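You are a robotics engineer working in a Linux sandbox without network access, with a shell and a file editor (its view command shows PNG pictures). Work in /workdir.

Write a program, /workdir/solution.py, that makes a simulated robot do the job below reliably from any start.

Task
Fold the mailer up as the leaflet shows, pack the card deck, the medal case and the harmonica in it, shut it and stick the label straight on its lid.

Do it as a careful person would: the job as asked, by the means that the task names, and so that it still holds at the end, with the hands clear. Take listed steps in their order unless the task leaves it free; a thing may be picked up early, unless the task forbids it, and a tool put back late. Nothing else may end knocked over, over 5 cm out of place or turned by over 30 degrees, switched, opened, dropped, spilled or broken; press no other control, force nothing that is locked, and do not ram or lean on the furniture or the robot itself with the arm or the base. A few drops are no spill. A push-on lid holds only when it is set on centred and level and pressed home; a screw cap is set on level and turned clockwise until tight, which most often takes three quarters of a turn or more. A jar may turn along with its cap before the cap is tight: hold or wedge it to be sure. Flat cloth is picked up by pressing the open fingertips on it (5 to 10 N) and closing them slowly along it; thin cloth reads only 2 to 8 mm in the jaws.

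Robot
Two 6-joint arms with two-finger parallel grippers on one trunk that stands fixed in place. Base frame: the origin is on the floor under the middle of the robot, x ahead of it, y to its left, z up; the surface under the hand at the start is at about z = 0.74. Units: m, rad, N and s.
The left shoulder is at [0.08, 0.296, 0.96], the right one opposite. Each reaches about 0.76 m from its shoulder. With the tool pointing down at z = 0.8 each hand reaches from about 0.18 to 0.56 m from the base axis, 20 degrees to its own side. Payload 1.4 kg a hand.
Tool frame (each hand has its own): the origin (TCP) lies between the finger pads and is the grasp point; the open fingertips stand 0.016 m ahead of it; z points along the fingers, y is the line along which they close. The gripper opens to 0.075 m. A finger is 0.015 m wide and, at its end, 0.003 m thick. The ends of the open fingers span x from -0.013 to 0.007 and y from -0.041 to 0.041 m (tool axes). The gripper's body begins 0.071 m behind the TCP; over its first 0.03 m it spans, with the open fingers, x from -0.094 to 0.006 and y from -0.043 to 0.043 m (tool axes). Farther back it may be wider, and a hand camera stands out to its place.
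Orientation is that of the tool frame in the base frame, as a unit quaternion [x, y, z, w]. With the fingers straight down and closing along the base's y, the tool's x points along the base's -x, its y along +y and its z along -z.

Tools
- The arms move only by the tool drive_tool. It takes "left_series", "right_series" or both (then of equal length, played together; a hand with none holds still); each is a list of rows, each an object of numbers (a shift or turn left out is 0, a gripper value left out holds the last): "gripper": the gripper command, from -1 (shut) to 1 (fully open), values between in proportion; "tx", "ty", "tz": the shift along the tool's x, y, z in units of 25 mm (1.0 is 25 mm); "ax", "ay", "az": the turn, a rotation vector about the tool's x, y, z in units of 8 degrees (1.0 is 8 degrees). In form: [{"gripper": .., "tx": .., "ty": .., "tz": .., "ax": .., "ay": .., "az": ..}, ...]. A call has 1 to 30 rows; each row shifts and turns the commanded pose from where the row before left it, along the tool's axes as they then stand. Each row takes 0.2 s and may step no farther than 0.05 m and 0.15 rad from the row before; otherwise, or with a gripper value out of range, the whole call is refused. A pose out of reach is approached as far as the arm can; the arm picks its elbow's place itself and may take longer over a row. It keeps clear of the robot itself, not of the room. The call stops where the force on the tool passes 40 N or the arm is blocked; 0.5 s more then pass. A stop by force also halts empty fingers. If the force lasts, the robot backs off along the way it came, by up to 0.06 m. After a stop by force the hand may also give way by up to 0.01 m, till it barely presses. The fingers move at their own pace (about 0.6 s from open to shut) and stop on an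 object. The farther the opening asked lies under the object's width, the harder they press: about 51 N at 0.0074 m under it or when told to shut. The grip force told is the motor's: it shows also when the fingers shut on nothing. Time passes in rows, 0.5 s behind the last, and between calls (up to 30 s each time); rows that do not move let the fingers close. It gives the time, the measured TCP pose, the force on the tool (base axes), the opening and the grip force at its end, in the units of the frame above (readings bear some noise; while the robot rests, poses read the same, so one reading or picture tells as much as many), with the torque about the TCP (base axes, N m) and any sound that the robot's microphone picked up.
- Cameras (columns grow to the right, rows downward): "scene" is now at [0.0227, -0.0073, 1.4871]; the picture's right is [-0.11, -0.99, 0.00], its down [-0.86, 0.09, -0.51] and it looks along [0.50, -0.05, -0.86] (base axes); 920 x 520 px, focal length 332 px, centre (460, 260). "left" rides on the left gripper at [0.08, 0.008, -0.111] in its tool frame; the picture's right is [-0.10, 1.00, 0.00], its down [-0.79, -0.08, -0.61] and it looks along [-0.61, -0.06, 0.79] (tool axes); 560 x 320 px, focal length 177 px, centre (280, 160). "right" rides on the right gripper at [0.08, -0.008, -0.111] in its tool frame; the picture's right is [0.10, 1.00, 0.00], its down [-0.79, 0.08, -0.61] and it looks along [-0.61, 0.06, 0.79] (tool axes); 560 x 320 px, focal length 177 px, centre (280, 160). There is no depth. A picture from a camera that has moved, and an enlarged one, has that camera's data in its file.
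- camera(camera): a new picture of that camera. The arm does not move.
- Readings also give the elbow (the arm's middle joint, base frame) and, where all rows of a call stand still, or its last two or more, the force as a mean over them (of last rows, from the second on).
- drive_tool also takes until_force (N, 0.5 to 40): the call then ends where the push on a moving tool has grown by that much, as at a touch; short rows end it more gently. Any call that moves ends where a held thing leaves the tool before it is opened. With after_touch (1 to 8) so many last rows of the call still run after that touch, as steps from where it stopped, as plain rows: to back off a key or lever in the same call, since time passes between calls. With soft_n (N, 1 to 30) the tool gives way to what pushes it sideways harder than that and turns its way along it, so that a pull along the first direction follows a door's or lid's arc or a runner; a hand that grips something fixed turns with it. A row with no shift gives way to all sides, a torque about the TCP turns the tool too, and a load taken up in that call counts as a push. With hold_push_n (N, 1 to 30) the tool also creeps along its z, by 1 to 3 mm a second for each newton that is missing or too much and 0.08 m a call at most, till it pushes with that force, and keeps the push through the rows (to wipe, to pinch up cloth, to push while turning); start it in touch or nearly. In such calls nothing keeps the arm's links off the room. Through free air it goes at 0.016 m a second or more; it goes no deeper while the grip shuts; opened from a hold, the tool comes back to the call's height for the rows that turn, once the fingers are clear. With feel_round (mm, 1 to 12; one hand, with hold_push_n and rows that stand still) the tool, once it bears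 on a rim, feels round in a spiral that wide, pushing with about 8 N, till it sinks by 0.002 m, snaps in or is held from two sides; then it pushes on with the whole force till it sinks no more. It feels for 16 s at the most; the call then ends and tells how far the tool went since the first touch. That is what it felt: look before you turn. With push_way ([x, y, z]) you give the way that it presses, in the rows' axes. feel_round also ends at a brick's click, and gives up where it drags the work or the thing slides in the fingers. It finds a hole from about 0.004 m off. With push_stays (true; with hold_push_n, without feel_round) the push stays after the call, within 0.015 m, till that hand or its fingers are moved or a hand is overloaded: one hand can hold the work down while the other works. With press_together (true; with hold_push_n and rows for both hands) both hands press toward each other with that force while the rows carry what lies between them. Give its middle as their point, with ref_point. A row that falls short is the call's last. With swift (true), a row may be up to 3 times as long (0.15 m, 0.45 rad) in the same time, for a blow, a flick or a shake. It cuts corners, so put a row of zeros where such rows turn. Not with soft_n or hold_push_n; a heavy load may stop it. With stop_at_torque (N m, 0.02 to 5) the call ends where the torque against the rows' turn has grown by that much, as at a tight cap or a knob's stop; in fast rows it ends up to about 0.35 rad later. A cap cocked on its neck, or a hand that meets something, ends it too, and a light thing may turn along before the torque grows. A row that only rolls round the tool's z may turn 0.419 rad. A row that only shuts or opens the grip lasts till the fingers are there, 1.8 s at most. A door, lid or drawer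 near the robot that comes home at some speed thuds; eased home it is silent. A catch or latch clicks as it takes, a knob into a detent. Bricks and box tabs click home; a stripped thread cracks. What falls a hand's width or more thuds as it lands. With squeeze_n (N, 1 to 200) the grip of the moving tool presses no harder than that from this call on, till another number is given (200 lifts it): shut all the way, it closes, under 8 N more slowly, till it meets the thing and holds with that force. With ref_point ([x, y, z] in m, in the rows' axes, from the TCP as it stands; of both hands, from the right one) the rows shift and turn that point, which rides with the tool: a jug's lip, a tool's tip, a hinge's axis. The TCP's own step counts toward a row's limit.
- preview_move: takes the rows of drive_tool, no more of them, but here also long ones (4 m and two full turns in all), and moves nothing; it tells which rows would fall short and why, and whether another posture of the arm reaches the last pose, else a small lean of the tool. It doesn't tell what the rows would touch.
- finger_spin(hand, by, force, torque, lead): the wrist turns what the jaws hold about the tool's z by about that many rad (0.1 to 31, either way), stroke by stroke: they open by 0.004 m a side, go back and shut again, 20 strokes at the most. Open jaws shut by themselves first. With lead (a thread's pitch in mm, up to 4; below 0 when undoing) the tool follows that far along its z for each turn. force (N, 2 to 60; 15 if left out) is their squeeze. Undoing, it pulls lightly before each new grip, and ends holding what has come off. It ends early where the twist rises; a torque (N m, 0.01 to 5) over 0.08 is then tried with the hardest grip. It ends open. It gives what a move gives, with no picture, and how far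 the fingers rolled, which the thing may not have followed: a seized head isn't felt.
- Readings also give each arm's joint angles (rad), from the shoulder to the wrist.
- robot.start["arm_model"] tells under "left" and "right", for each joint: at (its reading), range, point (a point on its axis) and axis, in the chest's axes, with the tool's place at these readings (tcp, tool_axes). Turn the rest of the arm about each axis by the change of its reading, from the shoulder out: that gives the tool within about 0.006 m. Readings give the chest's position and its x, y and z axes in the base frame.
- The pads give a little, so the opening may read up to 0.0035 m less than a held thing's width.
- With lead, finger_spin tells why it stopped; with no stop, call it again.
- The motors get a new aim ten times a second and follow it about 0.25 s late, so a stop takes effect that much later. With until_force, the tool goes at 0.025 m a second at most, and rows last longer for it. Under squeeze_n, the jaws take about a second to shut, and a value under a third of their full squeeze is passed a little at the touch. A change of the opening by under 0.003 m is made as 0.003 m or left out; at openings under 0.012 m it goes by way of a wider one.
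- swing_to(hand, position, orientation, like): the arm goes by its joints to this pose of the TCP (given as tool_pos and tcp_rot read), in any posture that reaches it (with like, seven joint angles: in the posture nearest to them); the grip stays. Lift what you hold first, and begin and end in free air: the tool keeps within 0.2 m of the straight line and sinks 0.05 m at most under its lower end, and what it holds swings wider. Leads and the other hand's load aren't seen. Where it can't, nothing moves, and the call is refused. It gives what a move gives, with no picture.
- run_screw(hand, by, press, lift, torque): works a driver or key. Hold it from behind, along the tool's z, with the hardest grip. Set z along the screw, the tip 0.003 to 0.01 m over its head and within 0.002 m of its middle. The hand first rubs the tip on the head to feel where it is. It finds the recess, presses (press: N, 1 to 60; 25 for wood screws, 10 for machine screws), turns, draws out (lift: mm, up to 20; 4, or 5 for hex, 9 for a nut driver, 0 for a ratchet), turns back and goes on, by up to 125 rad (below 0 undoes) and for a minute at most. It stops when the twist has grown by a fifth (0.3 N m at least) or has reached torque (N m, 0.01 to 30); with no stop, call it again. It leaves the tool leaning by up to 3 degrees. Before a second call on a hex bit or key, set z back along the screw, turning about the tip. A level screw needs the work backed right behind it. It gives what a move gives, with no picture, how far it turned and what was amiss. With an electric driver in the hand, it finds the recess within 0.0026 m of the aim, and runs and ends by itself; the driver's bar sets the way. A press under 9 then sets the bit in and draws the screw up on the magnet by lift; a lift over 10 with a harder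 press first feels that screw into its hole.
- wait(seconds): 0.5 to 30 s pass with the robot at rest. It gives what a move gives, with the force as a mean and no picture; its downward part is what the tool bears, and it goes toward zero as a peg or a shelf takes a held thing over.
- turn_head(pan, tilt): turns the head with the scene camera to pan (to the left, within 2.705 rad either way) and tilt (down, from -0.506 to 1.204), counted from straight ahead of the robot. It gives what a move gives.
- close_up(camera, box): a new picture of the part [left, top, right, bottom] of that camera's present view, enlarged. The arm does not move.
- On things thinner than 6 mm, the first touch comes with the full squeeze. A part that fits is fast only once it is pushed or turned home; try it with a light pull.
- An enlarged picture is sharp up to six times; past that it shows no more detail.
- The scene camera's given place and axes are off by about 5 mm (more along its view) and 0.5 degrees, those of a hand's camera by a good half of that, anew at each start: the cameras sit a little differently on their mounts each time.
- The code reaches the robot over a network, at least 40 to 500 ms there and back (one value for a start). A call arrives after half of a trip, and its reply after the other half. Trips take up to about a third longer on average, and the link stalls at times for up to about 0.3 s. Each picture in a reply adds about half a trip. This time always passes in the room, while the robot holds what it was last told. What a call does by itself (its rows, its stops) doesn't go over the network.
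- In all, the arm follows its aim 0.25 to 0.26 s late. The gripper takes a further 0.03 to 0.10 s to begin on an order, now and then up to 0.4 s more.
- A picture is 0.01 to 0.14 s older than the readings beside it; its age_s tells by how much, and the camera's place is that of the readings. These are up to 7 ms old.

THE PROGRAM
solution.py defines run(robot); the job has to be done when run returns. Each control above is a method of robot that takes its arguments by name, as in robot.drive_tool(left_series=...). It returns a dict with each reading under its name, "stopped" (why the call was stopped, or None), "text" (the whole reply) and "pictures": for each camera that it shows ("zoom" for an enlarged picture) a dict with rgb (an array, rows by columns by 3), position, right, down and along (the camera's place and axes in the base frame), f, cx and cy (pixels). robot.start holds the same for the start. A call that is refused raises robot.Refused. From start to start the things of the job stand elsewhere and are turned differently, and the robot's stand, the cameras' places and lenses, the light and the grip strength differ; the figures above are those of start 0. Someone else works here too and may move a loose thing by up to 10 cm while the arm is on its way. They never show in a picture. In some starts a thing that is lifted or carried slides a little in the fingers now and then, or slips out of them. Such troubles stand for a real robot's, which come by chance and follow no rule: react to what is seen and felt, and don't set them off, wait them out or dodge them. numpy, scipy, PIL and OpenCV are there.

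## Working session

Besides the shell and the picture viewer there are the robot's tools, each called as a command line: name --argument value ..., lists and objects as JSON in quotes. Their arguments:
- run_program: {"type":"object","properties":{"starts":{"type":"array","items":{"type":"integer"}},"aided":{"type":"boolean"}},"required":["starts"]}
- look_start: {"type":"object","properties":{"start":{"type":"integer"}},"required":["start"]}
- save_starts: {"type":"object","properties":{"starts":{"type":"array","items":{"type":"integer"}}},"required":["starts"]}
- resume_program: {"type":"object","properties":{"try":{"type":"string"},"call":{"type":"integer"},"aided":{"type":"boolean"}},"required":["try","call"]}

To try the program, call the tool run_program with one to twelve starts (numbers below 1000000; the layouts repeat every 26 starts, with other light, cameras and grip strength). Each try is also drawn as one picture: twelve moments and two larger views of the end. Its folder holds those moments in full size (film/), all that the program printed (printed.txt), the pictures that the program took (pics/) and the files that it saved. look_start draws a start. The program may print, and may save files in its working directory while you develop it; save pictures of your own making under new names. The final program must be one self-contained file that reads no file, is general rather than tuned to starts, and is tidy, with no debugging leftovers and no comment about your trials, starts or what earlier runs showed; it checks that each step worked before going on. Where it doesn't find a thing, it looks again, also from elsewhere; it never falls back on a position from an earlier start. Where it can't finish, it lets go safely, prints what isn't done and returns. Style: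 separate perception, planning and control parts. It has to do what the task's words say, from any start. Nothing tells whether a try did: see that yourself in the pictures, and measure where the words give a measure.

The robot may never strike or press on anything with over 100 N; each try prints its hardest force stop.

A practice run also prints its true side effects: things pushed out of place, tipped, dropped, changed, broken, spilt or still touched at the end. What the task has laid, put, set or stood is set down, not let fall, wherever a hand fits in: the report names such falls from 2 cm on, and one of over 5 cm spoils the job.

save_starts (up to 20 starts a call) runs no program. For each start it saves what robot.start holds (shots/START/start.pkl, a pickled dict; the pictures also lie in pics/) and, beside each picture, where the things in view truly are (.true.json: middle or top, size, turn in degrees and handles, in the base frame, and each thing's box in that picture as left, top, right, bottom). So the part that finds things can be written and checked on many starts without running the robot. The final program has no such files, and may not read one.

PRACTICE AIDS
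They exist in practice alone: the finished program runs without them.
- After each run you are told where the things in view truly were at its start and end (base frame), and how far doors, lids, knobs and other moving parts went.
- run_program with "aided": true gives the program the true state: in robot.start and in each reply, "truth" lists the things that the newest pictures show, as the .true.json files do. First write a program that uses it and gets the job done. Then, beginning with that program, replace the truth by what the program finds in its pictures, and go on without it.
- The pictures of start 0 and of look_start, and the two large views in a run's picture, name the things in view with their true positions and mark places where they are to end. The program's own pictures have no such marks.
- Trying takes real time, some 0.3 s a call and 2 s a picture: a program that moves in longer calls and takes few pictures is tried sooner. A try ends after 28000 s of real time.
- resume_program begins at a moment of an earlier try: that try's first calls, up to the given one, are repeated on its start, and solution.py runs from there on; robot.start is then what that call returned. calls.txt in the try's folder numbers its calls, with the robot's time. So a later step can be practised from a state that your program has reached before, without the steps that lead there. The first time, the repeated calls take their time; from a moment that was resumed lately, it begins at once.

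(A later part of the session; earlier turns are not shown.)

```bash
cd /workdir && cat src/e5_layout.py src/g2_survey.py src/g3_items.py
```

```text
# ======================================================================
# Planning: where things go
# ======================================================================

def outward(arm, points):
    return unit((points - arm.base) * [1, 1, 0])


def poking(arm, points, lean=20):
    """Tool axes in the arm's own plane, leant away from the shoulder."""
    return aimed(leaning(outward(arm, points), lean), -outward(arm, points))


def plan_sightings(room, side, mount, count):
    """Joint angles from which pictures of the flat blank tell most about the arm's errors."""
    arm, random, tries = room.hands[side].arm, np.random.default_rng(0), 2500
    tips = random.uniform([0.24, -0.3, TABLE_Z + 0.14], [0.58, 0.3, TABLE_Z + 0.22], (tries, 3)) + 0.3 * arm.base * EY
    ways = turned(EZ, random.uniform(0, 360, (2, tries))) @ EX
    poses = frame(aimed(leaning(ways[0], random.uniform(0, 60, tries)), ways[1]), tips)
    q, slack = arm.reach(poses)
    low_q, low_slack = arm.reach(frame(poses[:, :3, :3], tips - 0.13 * EZ))
    q, low_q = q[slack > 0.2], low_q[low_slack > 0.1][:200]
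    gaps = room.gaps(side, q, WIDE_OPEN)
    q = q[(np.minimum(*gaps["table"]) > 0.115) & (np.min([np.minimum(*pair) for pair in gaps.values()], 0) > 0.04)]
    cameras, information = arm.true_tool(q) @ mount, []
    for camera in cameras:
        points, _, rates = outline_from(camera[:3, 3], room.mailer)
        x, y, z = place(inverse(camera), points).T
        seen = rates[(np.abs(x) < 1.4 * z) & (y > -0.8 * z) & (y < 0.3 * z) & (points[:, 0] > 0.2)]
        information.append(seen.T @ seen / 0.006 ** 2 * (len(seen) > 60) + np.eye(6))
    white, nudges = whitening(arm, q, mount, np.array(information)), 1e-3 * np.diag(ERROR_SPREAD)
    rates = white @ np.stack([camera_nudges(arm, q, mount, arm.errors + d, cameras) for d in nudges], -1) / 1e-3
    gains = np.swapaxes(rates, 1, 2) @ rates
    tip_rates = np.stack([place(arm.true_tool(low_q, arm.errors + d) - arm.true_tool(low_q), TIP) for d in nudges], -1)
    tip_rates = tip_rates.reshape(-1, len(nudges))
    known, chosen = np.eye(len(nudges)), []
    for _ in range(count):
        best = np.argmin(np.sum(np.linalg.inv(known + gains) * (tip_rates.T @ tip_rates), axis=(1, 2)))
        known = known + gains[best]
        chosen.append(q[best])
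        q, gains = np.delete(q, best, 0), np.delete(gains, best, 0)
    tour = [room.hands[side].aim]
    while chosen:
        tour.append(chosen.pop(np.argmin([np.abs(angles - tour[-1]).max() for angles in chosen])))
    return tour[1:]


def tool_margin(room, side, poses, opening, skip=()):
    """How freely the arm takes these tool poses (m): its reach, and its gaps to all but the table and the other arm."""
    q, slack = room.hands[side].arm.reach(poses.reshape(-1, 4, 4))
    margin = np.minimum(slack * 0.08, 0.02)
    live = margin > -0.005
    if live.any():
        gaps = room.gaps(side, q[live], opening, skip=[*skip, "arm"])
        del gaps["table"]
        margin[live] = np.minimum(margin[live], np.min([np.minimum(*pair) for pair in gaps.values()], axis=0))
    return margin.reshape(poses.shape[:-2])


def fixed_gap(room, points):
    return np.min([block.distance(points) for name, block in room.blocks.items() if name not in ITEMS], axis=0)


def choose_station(room, wanted, footprint, work, turns):
    """The pose nearest to a wanted one where the mailer's footprint and the hands' paths for some work find room."""
    shifts = np.stack(np.meshgrid(np.arange(-0.06, 0.04, 0.015), np.arange(-0.03, 0.2, 0.015), turns), -1).reshape(-1, 3)
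    numbers = wanted.numbers()[:3] + shifts
    poses = level(*numbers.T, wanted.pose[2, 3])
    tips = place(inverse(wanted.pose), [w.target for _, path in work for w in path])
    support = place(poses, np.r_[tips[tips[:, 2] < 0.005], PANELS["base"].corners])
    lack = np.maximum(0.02 - fixed_gap(room, place(poses, footprint)).min(1), 0)
    lack += np.maximum(room.table.outside(support).max(1) + 0.015, 0)
    for side, path in work:
        tools = poses[:, None] @ inverse(wanted.pose) @ np.array([w.pose for w in some(path, min(len(path), 5))])
        margin = tool_margin(room, side, tools, path[0].opening, ["mailer", *ITEMS])
        lack += np.maximum(0.012 - margin.min(1), 0)
    cost = 20 * lack + np.linalg.norm(shifts * [1.5, 1, 0.003], axis=1)
    return wanted.moved(*numbers[np.argmin(cost)])


def walls_work(mailer):
    lifted = mailer.folded({"back wall": 35})
    return [("left", flick(mailer, "back wall", 6)), ("left", wing_lift(raising(mailer), "back wall")),
            ("left", wing_lift(rocking(mailer), "front wall")), ("left", wall_overfold(lifted, "back wall")),
            ("right", wall_overfold(lifted.folded({"front wall": 20}), "front wall"))]


def side_work(mailer, side):
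    return [(side, flick(mailer, side + " outer wall", 4)), (side, side_roll(mailer, side)),
            (side, side_clasp(rolled(mailer, side, 50, 48, 110), side)), (side, side_closing(mailer, side)),
            (OTHER[side], [wall_pinch(mailer, OTHER[side])])]


def plan_stations(room):
    """Where the mailer is to lie for its long walls, each side and its lid; and the ground that this work covers."""
    upright = {"back wall": 88, "front wall": 88}
    sides = spots_on([side + part for side in SIDES for part in ROLL] + ["base"], 0.01)
    swept = np.concatenate([spots_on(PANELS, 0.01)] + [sides @ turned(EZ, turn).T for turn in (-13, -26, -39)])
    stations, covered = {}, []
    for name, wanted, footprint, work in (
            ("walls", Mailer(0.413, 0.002, -51), swept, walls_work),
            ("right", Mailer(0.395, 0, -90).folded(upright), sides, lambda mailer: side_work(mailer, "right")),
            ("left", Mailer(0.395, 0, -90).folded(upright), sides[sides[:, 0] < 0.1], lambda mailer: side_work(mailer, "left")),
            ("lid", Mailer(0.425, 0, -90).folded(upright), PANELS["base"].corners, lid_work)):
        turns = np.arange(-2, 3) * (5 if name == "lid" else 10)
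        stations[name] = station = choose_station(room, wanted, footprint, work(wanted), turns)
        tips = np.array([place(w.pose, TIP) for _, path in work(station) for w in path])
        covered += [place(station.pose, footprint), *(tips[tips[:, 2] < TABLE_Z + 0.03] + 0.03 * way for way in (EX, -EX, EY, -EY))]
    return stations, np.concatenate(covered)


def plan_label(room, label):
    """A grip on the label, its bends for taking and for laying it, and where the shut box is to stand for that."""
    def best_bend(stroke, bends):
        paths = [sum(stroke(bend), []) for bend in bends]
        poses = np.array([[w.pose for w in path] for path in paths])
        margins = np.minimum(tool_margin(room, "right", poses, 0.01, ["mailer", "feeder", *ITEMS]).min(1), 0.012)
        merits = margins - 0.0002 * np.abs(np.array(bends) - bends[0])
        return merits.max(), bends[np.argmax(merits)]

    plans = []
    for grip in ((-30, -1), (-15, -1), (30, 1), (15, 1), (0, 1)):
        taking = best_bend(lambda bend: label_taking(label, grip, bend), (36, 28, 44, 52))
        for box in (room.mailer, *(room.mailer.moved(*pose) for pose in ((0.43, 0, -90), (0.44, 0, -68), (0.44, 0.04, -65)))):
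            laying = best_bend(lambda bend: label_laying(box, grip, bend), (28, 36, 44))
            crowding = max(0.07 - fixed_gap(room, place(box.pose, spots_on(["base"], 0.02))).min(), 0)
            plans.append((taking[0] + laying[0] - 0.004 * (box is not room.mailer) - 0.3 * crowding, grip, taking[1], laying[1], box))
    return max(plans, key=lambda plan: plan[0])[1:]


def stages_to(mailer, goal):
    """Poses of the mailer, close together, on the straight way to a goal."""
    change = np.r_[goal.x - mailer.x, goal.y - mailer.y, wrap(goal.yaw - mailer.yaw)]
    count = int(np.max(np.abs(change) / [0.015, 0.015, 4])) + 2
    return [mailer.moved(*(mailer.numbers()[:3] + change * share)) for share in np.linspace(0, 1, count)]


def is_near(mailer, goal, distance=0.015, turn=5):
    return np.linalg.norm(mailer.pose[:2, 3] - goal.pose[:2, 3]) < distance and abs(wrap(mailer.yaw - goal.yaw)) < turn


def plan_slide(room, mailer, goal):
    """Poses, close together, by way of which the flat blank slides to a goal clear of things."""
    random, tries, middle = np.random.default_rng(0), 400, np.array([0, 0.052, 0])
    turn = wrap(goal.yaw - mailer.yaw)
    begin, end = (np.tile(np.r_[m.point(*middle)[:2], mailer.yaw], (tries, 1)) for m in (mailer, goal))
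    end[:, 2] += turn - 360 * np.sign(turn) * (np.arange(tries) % 4 == 3)
    via = begin + (end - begin) * random.random((tries, 1))
    via[1:, :2] += random.normal(0, 0.07, (tries - 1, 2))
    scale = np.array([1, 1, 0.004])
    legs = [np.linalg.norm((b - a) * scale, axis=1) for a, b in ((begin, via), (via, end))]

    def poses_along(k, counts):
        rows = np.concatenate([np.linspace(begin[k], via[k], counts[0], endpoint=False), np.linspace(via[k], end[k], counts[1])])
        return level(*np.moveaxis(rows, -1, 0), mailer.pose[2, 3]) @ frame(origin=-middle)

    outlines = place(poses_along(slice(None), (10, 11)), OUTLINE[::3])
    cost = legs[0] + legs[1] + 5 * np.maximum(0.36 - via[:, 0], 0)
    for name, block in room.blocks.items():
        lack = np.maximum(0.03 - block.distance(outlines).min(-1), 0).mean(0)
        cost += lack * (15 if name in ITEMS else 300)
    best = np.argmin(cost)
    poses = poses_along(best, (int(legs[0][best] / 0.02) + 1, int(legs[1][best] / 0.02) + 2))
    return [mailer.moved(*T[:2, 3], yaw_of(T)) for T in poses]


def plan_drag(room, stages):
    """Tracks for two fingertips, far apart on the flat card, that drag it through as many stages as they can."""
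    lying = stages[0].lying()
    spots = spots_on(lying, 0.045, 0.014)
    tracks = place(np.array([stage.pose for stage in stages]), spots).swapaxes(0, 1)
    lasts, postures = {}, {}
    for side, hand in room.hands.items():
        axes = poking(hand.arm, tracks)
        poses = frame(axes, tracks - axes @ TIP)
        postures[side] = hand.arm.reach(poses.reshape(-1, 4, 4))[0].reshape(len(spots), -1, 6)
        free = (tool_margin(room, side, poses, 0, ["mailer"]) > 0.015) & (room.table.outside(tracks) < -0.015)
        lasts[side] = np.cumprod(free, axis=1).sum(1) - 1
    last = np.minimum(lasts["left"][:, None], lasts["right"])
    span = np.linalg.norm(spots[:, None] - spots, axis=-1)
    merit = np.where(last > 0, last / (len(stages) - 1) * np.clip((span - 0.1) / 0.2, 0, 1) ** 2 + 0.1 * span, 0)
    for i, j in zip(*np.unravel_index(np.argsort(-merit, axis=None)[:np.sum(merit > 0)], merit.shape)):
        if all(room.robot_margin("left", postures["left"][i, k], [(postures["right"][j, k], 0)]) > 0.035
               for k in some(range(last[i, j] + 1), 4)):
            return {"left": tracks[i, :last[i, j] + 1], "right": tracks[j, :last[i, j] + 1]}
    return None


class Ground:
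    """A map of how far each spot of the table is from some points."""

    STEP, CORNER = 0.005, np.array([-0.2, -1.0])

    def __init__(self, points):
        free = np.ones((300, 400), np.uint8)
        free[self.cells(points)] = 0
        self.map = cv2.distanceTransform(free, cv2.DIST_L2, 5) * self.STEP

    def cells(self, points):
        return tuple(np.moveaxis(np.clip((points[..., :2] - self.CORNER) / self.STEP, 0, [299, 399]).astype(int), -1, 0))

    def gap(self, poses, size):
        """How far an item of this size at these poses is from the points."""
        body = np.array([(x, y, 0) for x in np.linspace(-0.5, 0.5, 5) for y in (-0.5, 0, 0.5)]) * size
        return self.map[self.cells(place(poses, body))].min(-1)


def ground_under(mailer):
    return Ground(np.concatenate([place(T, spots_on([name], 0.005)) for name, T in mailer.frames().items()]))


STEEP = 36


def grasps_of(item, tilts=(-30, -15, 0, 12, 24, STEEP, 48)):
    """Tool poses, in an item's frame, that take it across its width; a steep tilt is what fits into the box."""
    poses = []
    for flip in (0, 180):
        for tilt in tilts:
            axes = aimed(-EZ, turned(EZ, flip) @ EX) @ turned(EY, -tilt)
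            lowest = (axes @ (TIP_CORNERS - PAD).T)[2].min()
            poses.append(frame(axes, EZ * (0.003 - item.size[2] / 2 - lowest) - axes @ PAD))
    return np.array(poses)


def plan_transfer(room, name, places, costs, lift, skip=()):
    """The hand, grasp and place that suit best for moving an item to one of some places; and the margin (m)."""
    item, skip, plans = room.blocks[name], [name, *skip], []
    grasps = grasps_of(item)

    def margins(side, poses, opening, rise):
        return np.min([tool_margin(room, side, frame(origin=up * EZ) @ poses, opening, skip) for up in (0, rise / 2, rise)], 0)

    for side in SIDES:
        pick = margins(side, item.pose @ grasps, WIDE_OPEN, 0.035)
        usable = np.argsort(-pick)[:max(np.sum(pick > 0), 1)]
        put = margins(side, places[:, None] @ grasps[usable], item.size[1] + 0.012, lift)
        margin = np.minimum(pick[usable], put)
        merit = margin + 0.1 * (pick[usable] + put) - costs[:, None] + 0.005 * -SIGN[side] * item.centre[1]
        k, g = np.unravel_index(np.argmax(merit), merit.shape)
        plans.append((merit[k, g], side, grasps[usable[g]], places[k], margin[k, g]))
    return max(plans, key=lambda plan: plan[0])[1:]


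def packing_places(mailer, item, below):
    """Poses for an item on a stack in the middle of the box, where wings and tuck pass it; and what speaks against each."""
    yaw, roll = (v.ravel() for v in np.meshgrid(np.arange(0, 360, 15), np.array([0, -1, 1]) * np.degrees(0.007 / item.size[1])))
    height = CARD / 2 + below + item.size[2] / 2 + item.size[1] / 2 * np.abs(np.sin(np.radians(roll)))
    poses = mailer.pose @ frame(turned(EZ, yaw) @ turned(EX, roll), height[:, None] * EZ + 0.003 * EY)
    reach = item.size[0] / 2 * np.abs(np.sin(np.radians(yaw))) + item.size[1] / 2 * np.abs(np.cos(np.radians(yaw)))
    return poses, 0.0002 * np.abs(roll) + np.maximum(reach - 0.035, 0) * np.interp(below, [0.017, 0.034], [0.1, 0.6])


def parking_places(room, name, ground):
    """Poses on free ground for an item, from which it can be packed, and what speaks against each."""
    item = room.blocks[name]
    x, y, turn = (v.ravel() for v in np.meshgrid(np.arange(0.24, 0.67, 0.02), np.arange(-0.62, 0.63, 0.02), (-40, 0, 40, 180)))
    poses = level(x, y, np.degrees(np.arctan2(y - 0.3 * np.sign(y), x - 0.08)) + turn, item.centre[2])
    jaws = place(poses, np.array([(u, v, 0) for u in (-0.05, 0, 0.05) for v in (-0.045, 0.045)]))
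    others = np.min([block.distance(jaws).min(1) for other, block in room.blocks.items() if other != name], axis=0)
    lack = np.maximum(0.035 - ground.gap(poses, item.size), 0) + np.maximum(0.025 - others, 0)
    lack += np.maximum(room.table.outside(jaws).max(1) + 0.025, 0)
    costs = lack + 0.02 * np.linalg.norm(poses[:, :2, 3] - item.centre[:2], axis=1) + 0.05 * np.maximum(x - 0.55, 0)
    best = np.argsort(costs)[:400]
    poses, steep = poses[best], grasps_of(item, [STEEP])
    margins = [tool_margin(room, side, poses[:, None] @ steep, WIDE_OPEN, [name, *room.mailer.lying()]) for side in SIDES]
    costs = costs[best] + np.maximum(0.015 - np.max(margins, axis=(0, 2)), 0)
    best = np.argsort(costs)[:120]
    return poses[best], costs[best]


# ======================================================================
# The job: finding things and calibrating
# ======================================================================

LOOKOUTS = ((0.22, 0.41, 1.01), (0.33, 0.17, 1.0), (0.4, 0.42, 0.96), (0.23, 0.24, 1.0))
FLAT = [0.3] * len(CREASES)


def look_out(bench, lookout):
    for side in SIDES:
        bench.park(side, lookout)
    return bench.eyes.overview()


def measure_blank(bench, rough):
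    view = bench.eyes.close_up(place(rough.pose, OUTLINE), 0.03)
    bench.room.mailer, _, wrong = fit_mailer([view], rough, np.r_[0.01, 0.01, 2.4, FLAT])
    return view, wrong


def find_mailer(bench):
    """Find the table and the flat blank on it, and set the head's camera right by the blank."""
    bench.control.take(bench.robot.turn_head(pan=0, tilt=1.05))
    for lookout in LOOKOUTS:
        view = look_out(bench, lookout)
        bench.room.table, depth = find_table(view)
        rough, score = find_blank(view)
        depth = max(depth, place(rough.pose, OUTLINE)[:, 0].max() + 0.02)
        right, left = np.percentile(bench.room.table.corners[:, 1], [0, 100])
        bench.room.blocks.update({"leaflet": Block((depth + 0.1, 0, TABLE_Z), 0, (0.2, 2, 0.5)),
                                  "left end": Block((0.5, max(left, 0.5) + 0.12, TABLE_Z), 0, (2, 0.2, 2)),
                                  "right end": Block((0.5, min(right, -0.5) - 0.15, TABLE_Z), 0, (2, 0.2, 0.2))})
        if score > 0.45:
            view, wrong = measure_blank(bench, rough)
            if locate_camera(view, bench.mailer, np.repeat([0.006, 0.009], 3)) is not None:
                bench.eyes.scene_correction = view.pose @ inverse(view.stated)
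                return
    raise Setback("the mailer is not to be seen")


def calibrate(bench, side):
    """Learn an arm's errors from what its camera sees of the flat blank."""
    hand, eyes, blank = bench.hands[side], bench.eyes, bench.mailer
    sightings = []
    for q in plan_sightings(bench.room, side, eyes.mounts[side], 9):
        pose = hand.arm.true_tool(q)
        bench.travel(side, Waypoint(pose[:3, :3], place(pose, TIP), opening=WIDE_OPEN), 0.05, exact=False)
        view = eyes.from_hand(side)
        information = locate_camera(view, blank, np.repeat([0.015, 0.05] if len(sightings) < 3 else [0.01, 0.025], 3))
        if information is not None:
            sightings.append((hand.q, view.pose, information))
            hand.arm.errors, misfits = fit_arm(hand.arm, eyes.mounts[side], sightings)
    bench.park(side, LOOKOUTS[0])
    measure_blank(bench, find_blank(eyes.overview())[0])
    moved = np.abs(bench.mailer.pose - blank.pose)
    if moved[:2, 3].max() > 0.002 or moved[0, :2].max() > 0.01:
        raise Setback("the mailer has moved")
    if len(sightings) < 6 or np.median(misfits) > 2.5:
        raise Setback(f"the {side} hand's camera does not agree with its arm")


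def sight_thing(bench, name, view, middle, half):
    """Note where an item or the label lies, if the view shows it well enough."""
    room = bench.room
    if name == "label":
        label, score = find_feeder(view, middle, half)
        if score > 0.5:
            bench.label, room.blocks["feeder"] = label, feeder_under(label)
        return score > 0.5
    others = [block for other, block in room.blocks.items() if other != name and other in (*ITEMS, "feeder")]
    item, score = find_item(view, name, middle, half, hidden_by(view, room.mailer, others))
    if score > 0.55:
        known = room.blocks.get(name, item)
        room.blocks[name] = Block(item.centre, known.yaw + wrap(item.yaw - known.yaw, 180), item.size)
    return score > 0.55


def find_things(bench, names):
    """Look for things all over the table, with the arms here and there, till each one has been seen."""
    missing = list(names)
    for lookout in LOOKOUTS:
        view = look_out(bench, lookout)
        for name in list(missing):
            if sight_thing(bench, name, view, (0.47, 0), (0.33, 0.68)):
                middle = bench.label[:3, 3] if name == "label" else bench.room.blocks[name].centre
                if sight_thing(bench, name, bench.eyes.close_up(middle, 0.11), middle, (0.03, 0.03)):
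                    missing.remove(name)
        if not missing:
            return
    raise Setback("not to be seen: " + ", ".join(missing))


# ======================================================================
# The job: moving the items and laying the blank ready
# ======================================================================

def holding(pose, opening):
    return Waypoint(pose[:3, :3], place(pose, PAD), PAD, opening)


def draw_item(bench, name):
    """Drag an item that cannot be grasped to where it can, with a fingertip on its top."""
    item = bench.room.blocks[name]
    side = "left" if item.centre[1] > 0 else "right"
    places, costs = parking_places(bench.room, name, ground_under(bench.mailer))
    radii = np.linalg.norm(places[:, :2, 3] - bench.hands[side].arm.base[:2], axis=1)
    shifts = places[:, :3, 3] - item.centre
    shift = shifts[np.argmin(costs + 0.2 * np.abs(radii - 0.36) + 0.5 * np.abs(np.linalg.norm(shifts, axis=1) - 0.1))]
    spot = place(item.pose, [0.015 * np.sign(shift @ item.pose[:3, 0]), 0, item.size[2] / 2])
    touches = [Touch(spot + shift * share, -EZ, -4 * EZ + 2 * unit(shift) * (share > 0), bench.mailer) for share in np.linspace(0, 1, 6)]
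    del bench.room.blocks[name]
    path, _ = plan_pokes(bench.room, side, touches, 3)
    bench.room.blocks[name] = item
    if path is None:
        raise Setback(f"the {name} is out of reach")
    bench.press(side, path[0])
    bench.control.move(side, *path, pace=0.01)
    bench.release(side)
    find_things(bench, [name])


def pick_up(bench, name, places, costs, lift, skip):
    """Take an item, in a way that suits one of some places for it; gives the hand, the grasp and the place."""
    room, control = bench.room, bench.control
    for _ in range(6):
        side, grasp, goal, margin = plan_transfer(room, name, places, costs, lift, skip)
        if margin < 0.001:
            draw_item(bench, name)
            continue
        item, hand = room.blocks[name], bench.hands[side]
        bench.park(OTHER[side])
        bench.travel(side, holding(item.pose @ grasp, WIDE_OPEN).but(0.04 * EZ))
        if not sight_thing(bench, name, bench.eyes.from_hand(side), item.centre, (0.11, 0.11)):
            find_things(bench, [name])
            continue
        seen = room.blocks[name]
        if np.linalg.norm(seen.centre - item.centre) > 0.015 or abs(seen.yaw - item.yaw) > 12:
            continue
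        down = holding(seen.pose @ grasp, WIDE_OPEN)
        control.move(side, down.but(0.025 * EZ), down)
        control.grip(side, 12)
        if abs(hand.opening - item.size[1]) < 0.007:
            return side, grasp, goal
        bench.let_go(side, opening=WIDE_OPEN)
    raise Setback(f"the {name} cannot be picked up")


def move_item(bench, name, places, costs, lift=0.035, skip=()):
    """Carry an item to the best of some places and set it down there."""
    side, grasp, goal = pick_up(bench, name, places, costs, lift, skip)
    hand, control, item = bench.hands[side], bench.control, bench.room.blocks.pop(name)
    bench.carried = name
    x, y = item.size[:2] / 2 - 0.01
    hand.arm.load = capsule_spheres([(5, *place(inverse(grasp), [[-x, v, 0], [x, v, 0]]), 0.012) for v in (-y, y)])
    down = holding(goal @ grasp, 0)
    control.move(side, hand.goal.but(0.03 * EZ))
    bench.travel(side, down.but(lift * EZ), 0.012)
    control.move(side, down.but(0.01 * EZ), pace=0.012)
    control.move(side, down, down.but(force=-2 * EZ), pace=0.005)
    if abs(hand.opening - item.size[1]) > 0.007:
        raise Setback(f"the {name} has slipped")
    hand.arm.load, control.settings, loose = NO_LOAD, {"squeeze_n": 200}, down.but(opening=item.size[1] + 0.012)
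    control.move(side, *[loose.but(force=-EZ)] * 3, loose.but(lift * EZ), pace=0.012)
    bench.room.blocks[name], bench.carried = Block(goal[:3, 3], yaw_of(goal), item.size), None
    return side


def clear_ground(bench):
    """Choose where the mailer is to be folded, and move the items that lie in its way."""
    room = bench.room
    find_things(bench, ["label", *ITEMS])
    bench.stations, covered = plan_stations(room)
    swept = [place(stage.pose, spots_on(PANELS, 0.01)) for stage in plan_slide(room, bench.mailer, bench.stations["walls"])]
    ground = Ground(np.concatenate([covered, *swept]))
    for name in ITEMS:
        if ground.gap(room.blocks[name].pose, room.blocks[name].size) < 0.02:
            move_item(bench, name, *parking_places(room, name, ground), skip=bench.mailer.lying())


def drag_along(bench, tracks, force=8):
    """Press two fingertips on the card and lead them along their tracks."""
    paths = {}
    for side, track in tracks.items():
        pulls = 0.55 * force * unit(np.diff(track, axis=0, prepend=track[:1]))
        paths[side] = [Waypoint(poking(bench.hands[side].arm, spot), spot, TIP, 0, pull - force * EZ)
                       for spot, pull in zip(track, pulls)]
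    for side in SIDES:
        bench.park(side)
    for side, path in paths.items():
        bench.travel(side, path[0].slack(0.025 * EZ))
    bench.control.follow(**{side: [path[0].slack(), path[0]] for side, path in paths.items()})
    bench.control.follow(0.012, **paths)
    bench.control.follow(**{side: [path[-1].but(force=-force * EZ), path[-1].slack(), path[-1].slack(0.04 * EZ)]
                            for side, path in paths.items()})


def lay_blank(bench):
    """Drag the flat blank to where its long walls are folded."""
    goal = bench.stations["walls"]
    for _ in range(9):
        measure_blank(bench, find_blank(look_out(bench, LOOKOUTS[0]))[0])
        if is_near(bench.mailer, goal):
            return
        tracks = plan_drag(bench.room, plan_slide(bench.room, bench.mailer, goal))
        if tracks is None:
            break
        drag_along(bench, tracks)
    raise Setback("the blank cannot be dragged into place")
```

```bash
cd /workdir && cat src/g5_lid.py src/g6_label.py src/e3_lid.py src/e4_label.py; tail -n 25 src/g3_items.py | head -0; grep -n "def pack" -A32 src/*.py | head -60
```

```text
# ======================================================================
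# The job: packing and shutting the box
# ======================================================================

def place_box(bench):
    """Bring the open box to where it is packed and shut."""
    for _ in range(3):
        if is_near(bench.mailer, bench.stations["lid"], 0.012, 3):
            return
        hold_box_at(bench, "left", bench.stations["lid"], 0)
        bench.let_go("left")
    raise Setback("the box cannot be moved into place")


def pack(bench):
    place_box(bench)
    for name in ITEMS:
        if name not in bench.packed:
            below = sum(ITEMS[other][2] for other in bench.packed)
            places, costs = packing_places(bench.mailer, bench.room.blocks[name], below)
            way = (places, costs, 0.1 - below, ["base", *bench.packed])
            if plan_transfer(bench.room, name, *way)[3] < 0.002:
                move_item(bench, name, *parking_places(bench.room, name, ground_under(bench.mailer)))
            move_item(bench, name, *way)
            bench.packed.append(name)
    bench.stand_back()
    bench.look({"lid": (bench.mailer.angles["lid"], 6)})


def bend_wings(bench):
    """Each hand holds a wing, and they bend them in by turns."""
    paths = {side: wing_crank(bench.mailer, side) for side in SIDES}
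    bench.pinch(0.024, **{side: path[0] for side, path in paths.items()})
    bench.control.follow(0.012, **{side: path[:1] for side, path in paths.items()})
    for side, path in paths.items():
        bench.control.move(side, *path, *path[-1:4:-1], pace=0.012)
    bench.room.mailer = bench.mailer.folded(dict.fromkeys(WINGS, 52))
    bench.let_go(*SIDES, opening=0.024)
    bench.look({**dict.fromkeys(WINGS, (52, 12)), "lid": (bench.mailer.angles["lid"], 6)}, SIDES)


def bend_tuck(bench):
    mailer, path = bench.mailer, tuck_crank(bench.mailer)
    bench.pinch(left=wall_pinch(mailer, "left"))
    bench.control.move("left", wall_pinch(mailer, "left", 10))
    bench.pinch(0.024, right=path[0])
    bench.control.move("right", *path, pace=0.012)
    bench.control.wait(10)
    bench.room.mailer = mailer.folded({"tuck flap": 62, "lid": -5})
    bench.control.move("right", tuck_crank(bench.mailer)[0], pace=0.012)
    bench.let_go("right", opening=0.024)
    bench.let_go("left")
    bench.look({"tuck flap": (65, 12), "lid": (-8, 8)}, ["right"])


def lower_lid(bench):
    """Take the lid down till its wings are caught between the side walls."""
    paths = {side: lid_carry(bench.mailer, side) for side in SIDES}
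    for side, path in paths.items():
        bench.travel(side, path[0])
    bench.control.follow(**paths)
    bench.control.wait(12)
    bench.control.follow(**{side: [path[-2].slack(), *(path[-4].slack(out * bench.mailer.way(SIGN[side], 0, 0.5)) for out in (0, 0.012, 0.05))]
                            for side, path in paths.items()})
    bench.look({**dict.fromkeys(WINGS, (85, 14)), "tuck flap": (66, 8), "lid": (30, 12)}, SIDES, 0.006)


def tuck_in(bench):
    control, hold, (leading, pressing) = bench.control, corner_hold(bench.mailer), tucking(bench.mailer)
    away = hold.slack(0.02 * EZ - 0.04 * bench.mailer.way(1, 0, 0))
    bench.travel("left", away)
    control.move("left", hold.slack(0.008 * EZ), hold.slack(), hold)
    bench.travel("right", leading[0].but(0.015 * EZ))
    control.move("right", *leading, *pressing[:2], pace=0.006)
    control.move("left", hold.slack(), away)
    control.move("right", *pressing[2:], pace=0.006)
    control.wait(3)
    bench.release("right")
    bench.stand_back()
    bench.look({"lid": (80, 15), "tuck flap": (80, 20)}, slid=0.008)


def lid_is_shut(mailer):
    return mailer.angles["lid"] > 84 and mailer.angles["tuck flap"] > 78


def shut_lid(bench):
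    for _ in range(9):
        angles = bench.mailer.angles
        wings = min(angles[wing] for wing in WINGS)
        if lid_is_shut(bench.mailer):
            return
        if wings < 35:
            bend_wings(bench)
        elif angles["tuck flap"] < 45:
            bend_tuck(bench)
        elif wings < 75 or angles["lid"] < 20:
            lower_lid(bench)
        else:
            tuck_in(bench)
    raise Setback("the lid does not shut")


# ======================================================================
# The job: the label
# ======================================================================

def shift_shut_box(bench, goal):
    """Slide the shut box between a fingertip of each hand."""
    stages, paths = stages_to(bench.mailer, goal), {}
    for side, sign in SIGN.items():
        touches = [Touch(box.point(sign * 0.1, 0, 0.04), box.way(-sign, 0, 0), 5 * box.way(-sign, 0, 0), box) for box in stages]
        paths[side], _ = plan_pokes(bench.room, side, touches, 3)
        if paths[side] is None:
            raise Setback("the box cannot be shifted")
    for side, path in paths.items():
        bench.travel(side, path[0].slack(-0.004 * path[0].force + 0.01 * EZ))
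    bench.control.follow(**{side: [path[0].slack(-0.001 * path[0].force), *path, path[-1].slack(),
                                   path[-1].slack(-0.004 * path[-1].force + 0.02 * EZ)] for side, path in paths.items()})
    bench.room.mailer = stages[-1]
    bench.stand_back()
    bench.look(slid=0.008)


def take_label(bench, grip, bend):
    for _ in range(4):
        label = bench.label
        bench.travel("right", label_taking(label, grip, bend)[0][0].but(0.015 * EZ), 0.012)
        if not sight_thing(bench, "label", bench.eyes.from_hand("right"), label[:3, 3], (0.03, 0.03)):
            find_things(bench, ["label"])
        elif np.abs(bench.label - label)[:2, 3].max() < 0.012:
            closing, peeling = label_taking(bench.label, grip, bend)
            bench.control.move("right", *closing, pace=0.006)
            bench.control.move("right", *peeling)
            return
    raise Setback("the label is not to be seen from the hand")


def label_on_lid(bench):
    """The label's frame in that of its place on the lid, or None if it is not seen there."""
    goal = bench.mailer.pose @ LABEL_ON_LID
    view = bench.eyes.close_up(goal[:3, 3], 0.1)
    label, score = find_label(view, goal, (0.04, 0.04), np.arange(-30, 31, 3), view.card | view.table)
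    return inverse(goal) @ label if score > 0.6 else None


def stick_label(bench):
    """The label clings to the fingers, so the left hand pins it to the lid before they let go."""
    if label_on_lid(bench) is not None:
        return
    grip, taking_bend, laying_bend, box = plan_label(bench.room, bench.label)
    if box is not bench.mailer:
        shift_shut_box(bench, box)
    laying, leaving = label_laying(bench.mailer, grip, laying_bend)
    pin, _ = plan_pokes(bench.room, "left", label_dabs(bench.mailer, [(-0.01, 0.028)], 6), 2,
                        postures_on(bench.hands["right"], laying, 2))
    if pin is None:
        raise Setback("the label cannot be pinned")
    take_label(bench, grip, taking_bend)
    bench.travel("right", laying[0].but(0.02 * EZ))
    bench.control.move("right", *laying, pace=0.005)
    bench.press("left", pin[1])
    bench.control.move("right", *leaving, pace=0.005)
    bench.release("left")
    bench.stand_back()
    if label_on_lid(bench) is None:
        raise Setback("the label is not on the lid")


def press_label(bench):
    """Press the whole label down, from its far end to its near one."""
    label = label_on_lid(bench)
    if label is None:
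        raise Setback("the label is not on the lid")
    grid = [(x * (-1) ** k, y, 0) for k, y in enumerate(np.linspace(0.036, -0.036, 5)) for x in (-0.024, 0, 0.024)]
    path, _ = plan_pokes(bench.room, "right", label_dabs(bench.mailer, place(label, grid)[:, :2]), 2)
    if path is None:
        raise Setback("the label is out of reach")
    bench.travel("right", path[0].but(0.015 * EZ))
    bench.control.move("right", *[w for k, w in enumerate(path) for _ in range(1 + (k % 3 == 1))], pace=0.012)
    bench.release("right")
    bench.stand_back()


# ======================================================================
# Planning: strokes that shut the lid
# ======================================================================
# The wings and the tuck are bent beforehand, but not much: their spring is what holds the lid in the box.

PAD = np.array([-0.002, 0.0, 0.009])
WINGS = [side + " lid wing" for side in SIDES]


def bite(mailer, panel, point, way, flip, down):
    """The jaws hold a panel at a point of the flat blank, where the fingers point along `way` (degrees)."""
    T, along = mailer.frames()[panel], turned(EZ, way) @ EX
    return Waypoint(T[:3, :3] @ aimed(along, flip * np.cross(EZ, along)), place(T, [*point, 0]), PAD, 0, -down * EZ)


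def wing_crank(mailer, side):
    wing, sign = side + " lid wing", SIGN[side]
    return [bite(mailer.folded({wing: angle}), wing, (sign * 0.132, 0.205), 90 + sign * 125, sign, 3)
            for angle in np.linspace(mailer.angles[wing], 105, 12)]


def tuck_crank(mailer):
    """The right hand bends the tuck over; the lid goes back meanwhile, which keeps the hand in reach."""
    shapes = np.linspace((mailer.angles["tuck flap"], mailer.angles["lid"]), (114, -30), 16)
    return [bite(mailer.folded({"tuck flap": tuck, "lid": lid}), "tuck flap", (0.055, 0.294), 235, 1, 2) for tuck, lid in shapes]


def lid_carry(mailer, side):
    """From the side, one finger shoves a wing in and the other lies on the tuck; so they take the lid down."""
    wing, sign, start = side + " lid wing", SIGN[side], mailer.angles["lid"]
    rows = [(out, 0.008, start) for out in (0.055, 0.03, 0.015, 0)] + [(0, -0.002, lid) for lid in np.linspace(start, 66, 9)]
    path = []
    for out, lift, lid in rows:
        frames = mailer.folded({wing: 102, "lid": lid, "tuck flap": 68}).frames()
        low = place(frames[wing], [sign * 0.113, 0.217, -CARD / 2])
        span = low - place(frames["tuck flap"], [sign * 0.062, 0.26, -CARD / 2])
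        across, opening, inward = unit(span), np.linalg.norm(span), mailer.way(-sign, 0, 0)
        along = mailer.way(-sign, 0.25, 0)
        along = unit(along - across * (across @ along))
        axes = aimed(along, -sign * np.cross(across, along))
        force = 1.2 * inward * (out == 0) - 1.2 * EZ * np.clip((lid - start) / 12, 0, 1)
        path.append(Waypoint(axes, low - inward * out + frames["lid"][:3, 1] * lift, fingertip(axes, across, opening), opening, force))
    return path


def corner_hold(mailer):
    """The left hand's fingers on the top of the left wall, by the front corner."""
    inward = mailer.way(1, 0, 0)
    return Waypoint(aimed(leaning(inward, 40), inward), mailer.point(-0.096, -0.05, 0.0755), (-0.007, 0, 0.013), 0, -9 * EZ)


def tucking(mailer):
    """The right jaws straddle the tuck's crease and lead the tuck in behind the front wall; then one presses the lid home.

    Rows: progress, angles of the lid and of the tuck, gap of the rear finger, drive on the lid."""
    lid, tuck, front = mailer.angles["lid"], mailer.angles["tuck flap"], mailer.way(0, -1, 0)
    over = max(lid + 8, 40)
    rows = [(-5, lid, tuck - 14, 0.004, 0), (5, lid, tuck + 5, 0.008, 0), (30, lid + 6, 98, 0.012, 0.8),
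            (50, over, 122, 0.012, 1.4), (60, over + 8, 122, 0.004, 2), (80, 66, 122, 0.003, 2.4)]

    def straddling(across):
        return aimed(np.cross(mailer.way(1, 0, 0), across), mailer.way(1, 0, 0)) @ turned(EY, -32)

    leading, pressing = [], []
    for _, down, bent, gap, drive in ramp(rows, 5):
        frames = mailer.folded({"lid": down, "tuck flap": bent}).frames()
        tip = place(frames["tuck flap"], [0, 0.282, -CARD / 2])
        span = tip - place(frames["lid"], [0, 0.211, -CARD / 2 - gap])
        axes, opening = straddling(front if span[2] > 0 else unit(span)), min(np.linalg.norm(span), WIDE_OPEN)
        force = frames["tuck flap"][:3, 2] * 3.6 * np.clip((bent - tuck) / (122 - tuck), 0, 1) + frames["lid"][:3, 2] * drive
        leading.append(Waypoint(axes, tip, fingertip(axes, front, opening) + CORNER, opening, force))
    for down, opening, force in ((64, 0.055, 2.5), (68, 0.07, 3), (75, 0.07, 4), (82, 0.07, 5), (90, 0.07, 7)):
        axes, tip = straddling(front), place(mailer.folded({"lid": down}).frames()["lid"], [0, 0.213, -CARD / 2])
        pressing.append(Waypoint(axes, tip, fingertip(axes, -front, opening) + CORNER, opening, -force * EZ))
    return leading, pressing


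def lid_work(mailer):
    bent = mailer.folded({**dict.fromkeys(WINGS, 52), "tuck flap": 65, "lid": -9})
    return ([(side, wing_crank(mailer, side)) for side in SIDES] + [(side, lid_carry(bent, side)) for side in SIDES]
            + [("right", tuck_crank(mailer)), ("left", [wall_pinch(mailer, "left")]), ("left", [corner_hold(mailer)]),
               ("right", sum(tucking(bent.folded({"lid": 31})), []))])


# ======================================================================
# Planning: strokes that take and lay the label
# ======================================================================
# The right hand bites the label's overhanging end. A grip is the fingers' skew and the side that the camera is on.

LABEL_BITE, LABEL_OVERHANG, LABEL_DROOP = 0.012, 0.024, 8
LABEL_ON_LID = frame(origin=(0.02, 0, 0.0735))


def label_axes(label, grip, bend):
    """Tool axes on the end of a label, when that end is bent up by an angle; and the way to the upper finger."""
    (skew, flip), bent = grip, label[:3, :3] @ turned(EX, -bend)
    along = bent @ turned(EZ, skew) @ EY
    return aimed(along, flip * np.cross(bent[:, 2], along)), bent[:, 2]


def label_taking(label, grip, bend):
    """The lower finger gets under the label's end and lifts it to the upper one; then the label is peeled off."""
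    (axes, up), slope = label_axes(label, grip, bend), label[:3, :3] @ turned(EX, -bend) @ EY
    under = place(label, [0, -LABEL[1] / 2 - 0.003, 0]) + LABEL_BITE * slope
    lifted = place(label, [0, LABEL_OVERHANG - LABEL[1] / 2, 0]) - (LABEL_OVERHANG - LABEL_BITE) * slope
    closing = [Waypoint(axes, tip, fingertip(axes, -up, opening), opening) for tip, opening in (
        (under - 0.007 * up - 0.025 * axes[:, 2], 0.04), (under - 0.007 * up, 0.04), (under, 0.036), (lifted, 0.016))]
    shut = Waypoint(axes, lifted, opening=0)
    return closing + [shut] * 3, [shut.but(rise * EZ - 0.2 * rise * label[:3, 1]) for rise in (0.02, 0.05, 0.08)]


def label_laying(mailer, grip, bend):
    """The label's far end meets the lid first, and the rest is let down from there; then the fingers leave."""
    goal, free = mailer.pose @ LABEL_ON_LID, LABEL[1] - LABEL_BITE
    axes, touch = label_axes(goal, grip, bend)[0], free * np.sin(np.radians(bend + LABEL_DROOP))
    laying = [Waypoint(axes, place(goal, [0, LABEL[1] / 2 - np.sqrt((chord * free) ** 2 - z ** 2), z]), opening=0)
              for z, chord in zip(np.linspace(touch, 0.012, 4), (1, 0.975, 0.975, 0.99))]
    loose = laying[-1].but(0.004 * EZ, opening=0.012)
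    leaving = [loose] * 3 + [loose.but(-0.028 * goal[:3, 1]), loose.but(0.035 * EZ - 0.035 * goal[:3, 1])]
    return [laying[0].but(0.025 * EZ)] + laying, leaving


def label_dabs(mailer, spots, force=5):
    """Touches that press on spots of the label, with a hop before each and after the last."""
    tops = place(mailer.pose @ LABEL_ON_LID, [(x, y, 0) for x, y in spots])
    return [Touch(top + rise * EZ, -EZ, -push * EZ, mailer) for top in tops for rise, push in ((0.012, 0), (0, force), (0.012, 0))]
src/e5_layout.py:247:def packing_places(mailer, item, below):
src/e5_layout.py-248-    """Poses for an item on a stack in the middle of the box, where wings and tuck pass it; and what speaks against each."""
src/e5_layout.py-249-    yaw, roll = (v.ravel() for v in np.meshgrid(np.arange(0, 360, 15), np.array([0, -1, 1]) * np.degrees(0.007 / item.size[1])))
src/e5_layout.py-250-    height = CARD / 2 + below + item.size[2] / 2 + item.size[1] / 2 * np.abs(np.sin(np.radians(roll)))
src/e5_layout.py-251-    poses = mailer.pose @ frame(turned(EZ, yaw) @ turned(EX, roll), height[:, None] * EZ + 0.003 * EY)
src/e5_layout.py-252-    reach = item.size[0] / 2 * np.abs(np.sin(np.radians(yaw))) + item.size[1] / 2 * np.abs(np.cos(np.radians(yaw)))
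src/e5_layout.py-253-    return poses, 0.0002 * np.abs(roll) + np.maximum(reach - 0.035, 0) * np.interp(below, [0.017, 0.034], [0.1, 0.6])
src/e5_layout.py-254-
src/e5_layout.py-255-
src/e5_layout.py-256-def parking_places(room, name, ground):
src/e5_layout.py-257-    """Poses on free ground for an item, from which it can be packed, and what speaks against each."""
src/e5_layout.py-258-    item = room.blocks[name]
src/e5_layout.py-259-    x, y, turn = (v.ravel() for v in np.meshgrid(np.arange(0.24, 0.67, 0.02), np.arange(-0.62, 0.63, 0.02), (-40, 0, 40, 180)))
src/e5_layout.py-260-    poses = level(x, y, np.degrees(np.arctan2(y - 0.3 * np.sign(y), x - 0.08)) + turn, item.centre[2])
src/e5_layout.py-261-    jaws = place(poses, np.array([(u, v, 0) for u in (-0.05, 0, 0.05) for v in (-0.045, 0.045)]))
src/e5_layout.py-262-    others = np.min([block.distance(jaws).min(1) for other, block in room.blocks.items() if other != name], axis=0)
src/e5_layout.py-263-    lack = np.maximum(0.035 - ground.gap(poses, item.size), 0) + np.maximum(0.025 - others, 0)
src/e5_layout.py-264-    lack += np.maximum(room.table.outside(jaws).max(1) + 0.025, 0)
src/e5_layout.py-265-    costs = lack + 0.02 * np.linalg.norm(poses[:, :2, 3] - item.centre[:2], axis=1) + 0.05 * np.maximum(x - 0.55, 0)
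src/e5_layout.py-266-    best = np.argsort(costs)[:400]
src/e5_layout.py-267-    poses, steep = poses[best], grasps_of(item, [STEEP])
src/e5_layout.py-268-    margins = [tool_margin(room, side, poses[:, None] @ steep, WIDE_OPEN, [name, *room.mailer.lying()]) for side in SIDES]
src/e5_layout.py-269-    costs = costs[best] + np.maximum(0.015 - np.max(margins, axis=(0, 2)), 0)
src/e5_layout.py-270-    best = np.argsort(costs)[:120]
src/e5_layout.py-271-    return poses[best], costs[best]
--
src/g5_lid.py:17:def pack(bench):
src/g5_lid.py-18-    place_box(bench)
src/g5_lid.py-19-    for name in ITEMS:
src/g5_lid.py-20-        if name not in bench.packed:
src/g5_lid.py-21-            below = sum(ITEMS[other][2] for other in bench.packed)
src/g5_lid.py-22-            places, costs = packing_places(bench.mailer, bench.room.blocks[name], below)
src/g5_lid.py-23-            way = (places, costs, 0.1 - below, ["base", *bench.packed])
src/g5_lid.py-24-            if plan_transfer(bench.room, name, *way)[3] < 0.002:
src/g5_lid.py-25-                move_item(bench, name, *parking_places(bench.room, name, ground_under(bench.mailer)))
src/g5_lid.py-26-            move_item(bench, name, *way)
src/g5_lid.py-27-            bench.packed.append(name)
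src/g5_lid.py-28-    bench.stand_back()
src/g5_lid.py-29-    bench.look({"lid": (bench.mailer.angles["lid"], 6)})
src/g5_lid.py-30-
src/g5_lid.py-31-
src/g5_lid.py-32-def bend_wings(bench):
src/g5_lid.py-33-    """Each hand holds a wing, and they bend them in by turns."""
src/g5_lid.py-34-    paths = {side: wing_crank(bench.mailer, side) for side in SIDES}
src/g5_lid.py-35-    bench.pinch(0.024, **{side: path[0] for side, path in paths.items()})
src/g5_lid.py-36-    bench.control.follow(0.012, **{side: path[:1] for side, path in paths.items()})
src/g5_lid.py-37-    for side, path in paths.items():
src/g5_lid.py-38-        bench.control.move(side, *path, *path[-1:4:-1], pace=0.012)
src/g5_lid.py-39-    bench.room.mailer = bench.mailer.folded(dict.fromkeys(WINGS, 52))
src/g5_lid.py-40-    bench.let_go(*SIDES, opening=0.024)
src/g5_lid.py-41-    bench.look({**dict.fromkeys(WINGS, (52, 12)), "lid": (bench.mailer.angles["lid"], 6)}, SIDES)
src/g5_lid.py-42-
src/g5_lid.py-43-
src/g5_lid.py-44-def bend_tuck(bench):
src/g5_lid.py-45-    mailer, path = bench.mailer, tuck_crank(bench.mailer)
src/g5_lid.py-46-    bench.pinch(left=wall_pinch(mailer, "left"))
src/g5_lid.py-47-    bench.control.move("left", wall_pinch(mailer, "left", 10))
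src/g5_lid.py-48-    bench.pinch(0.024, right=path[0])
src/g5_lid.py-49-    bench.control.move("right", *path, pace=0.012)
```

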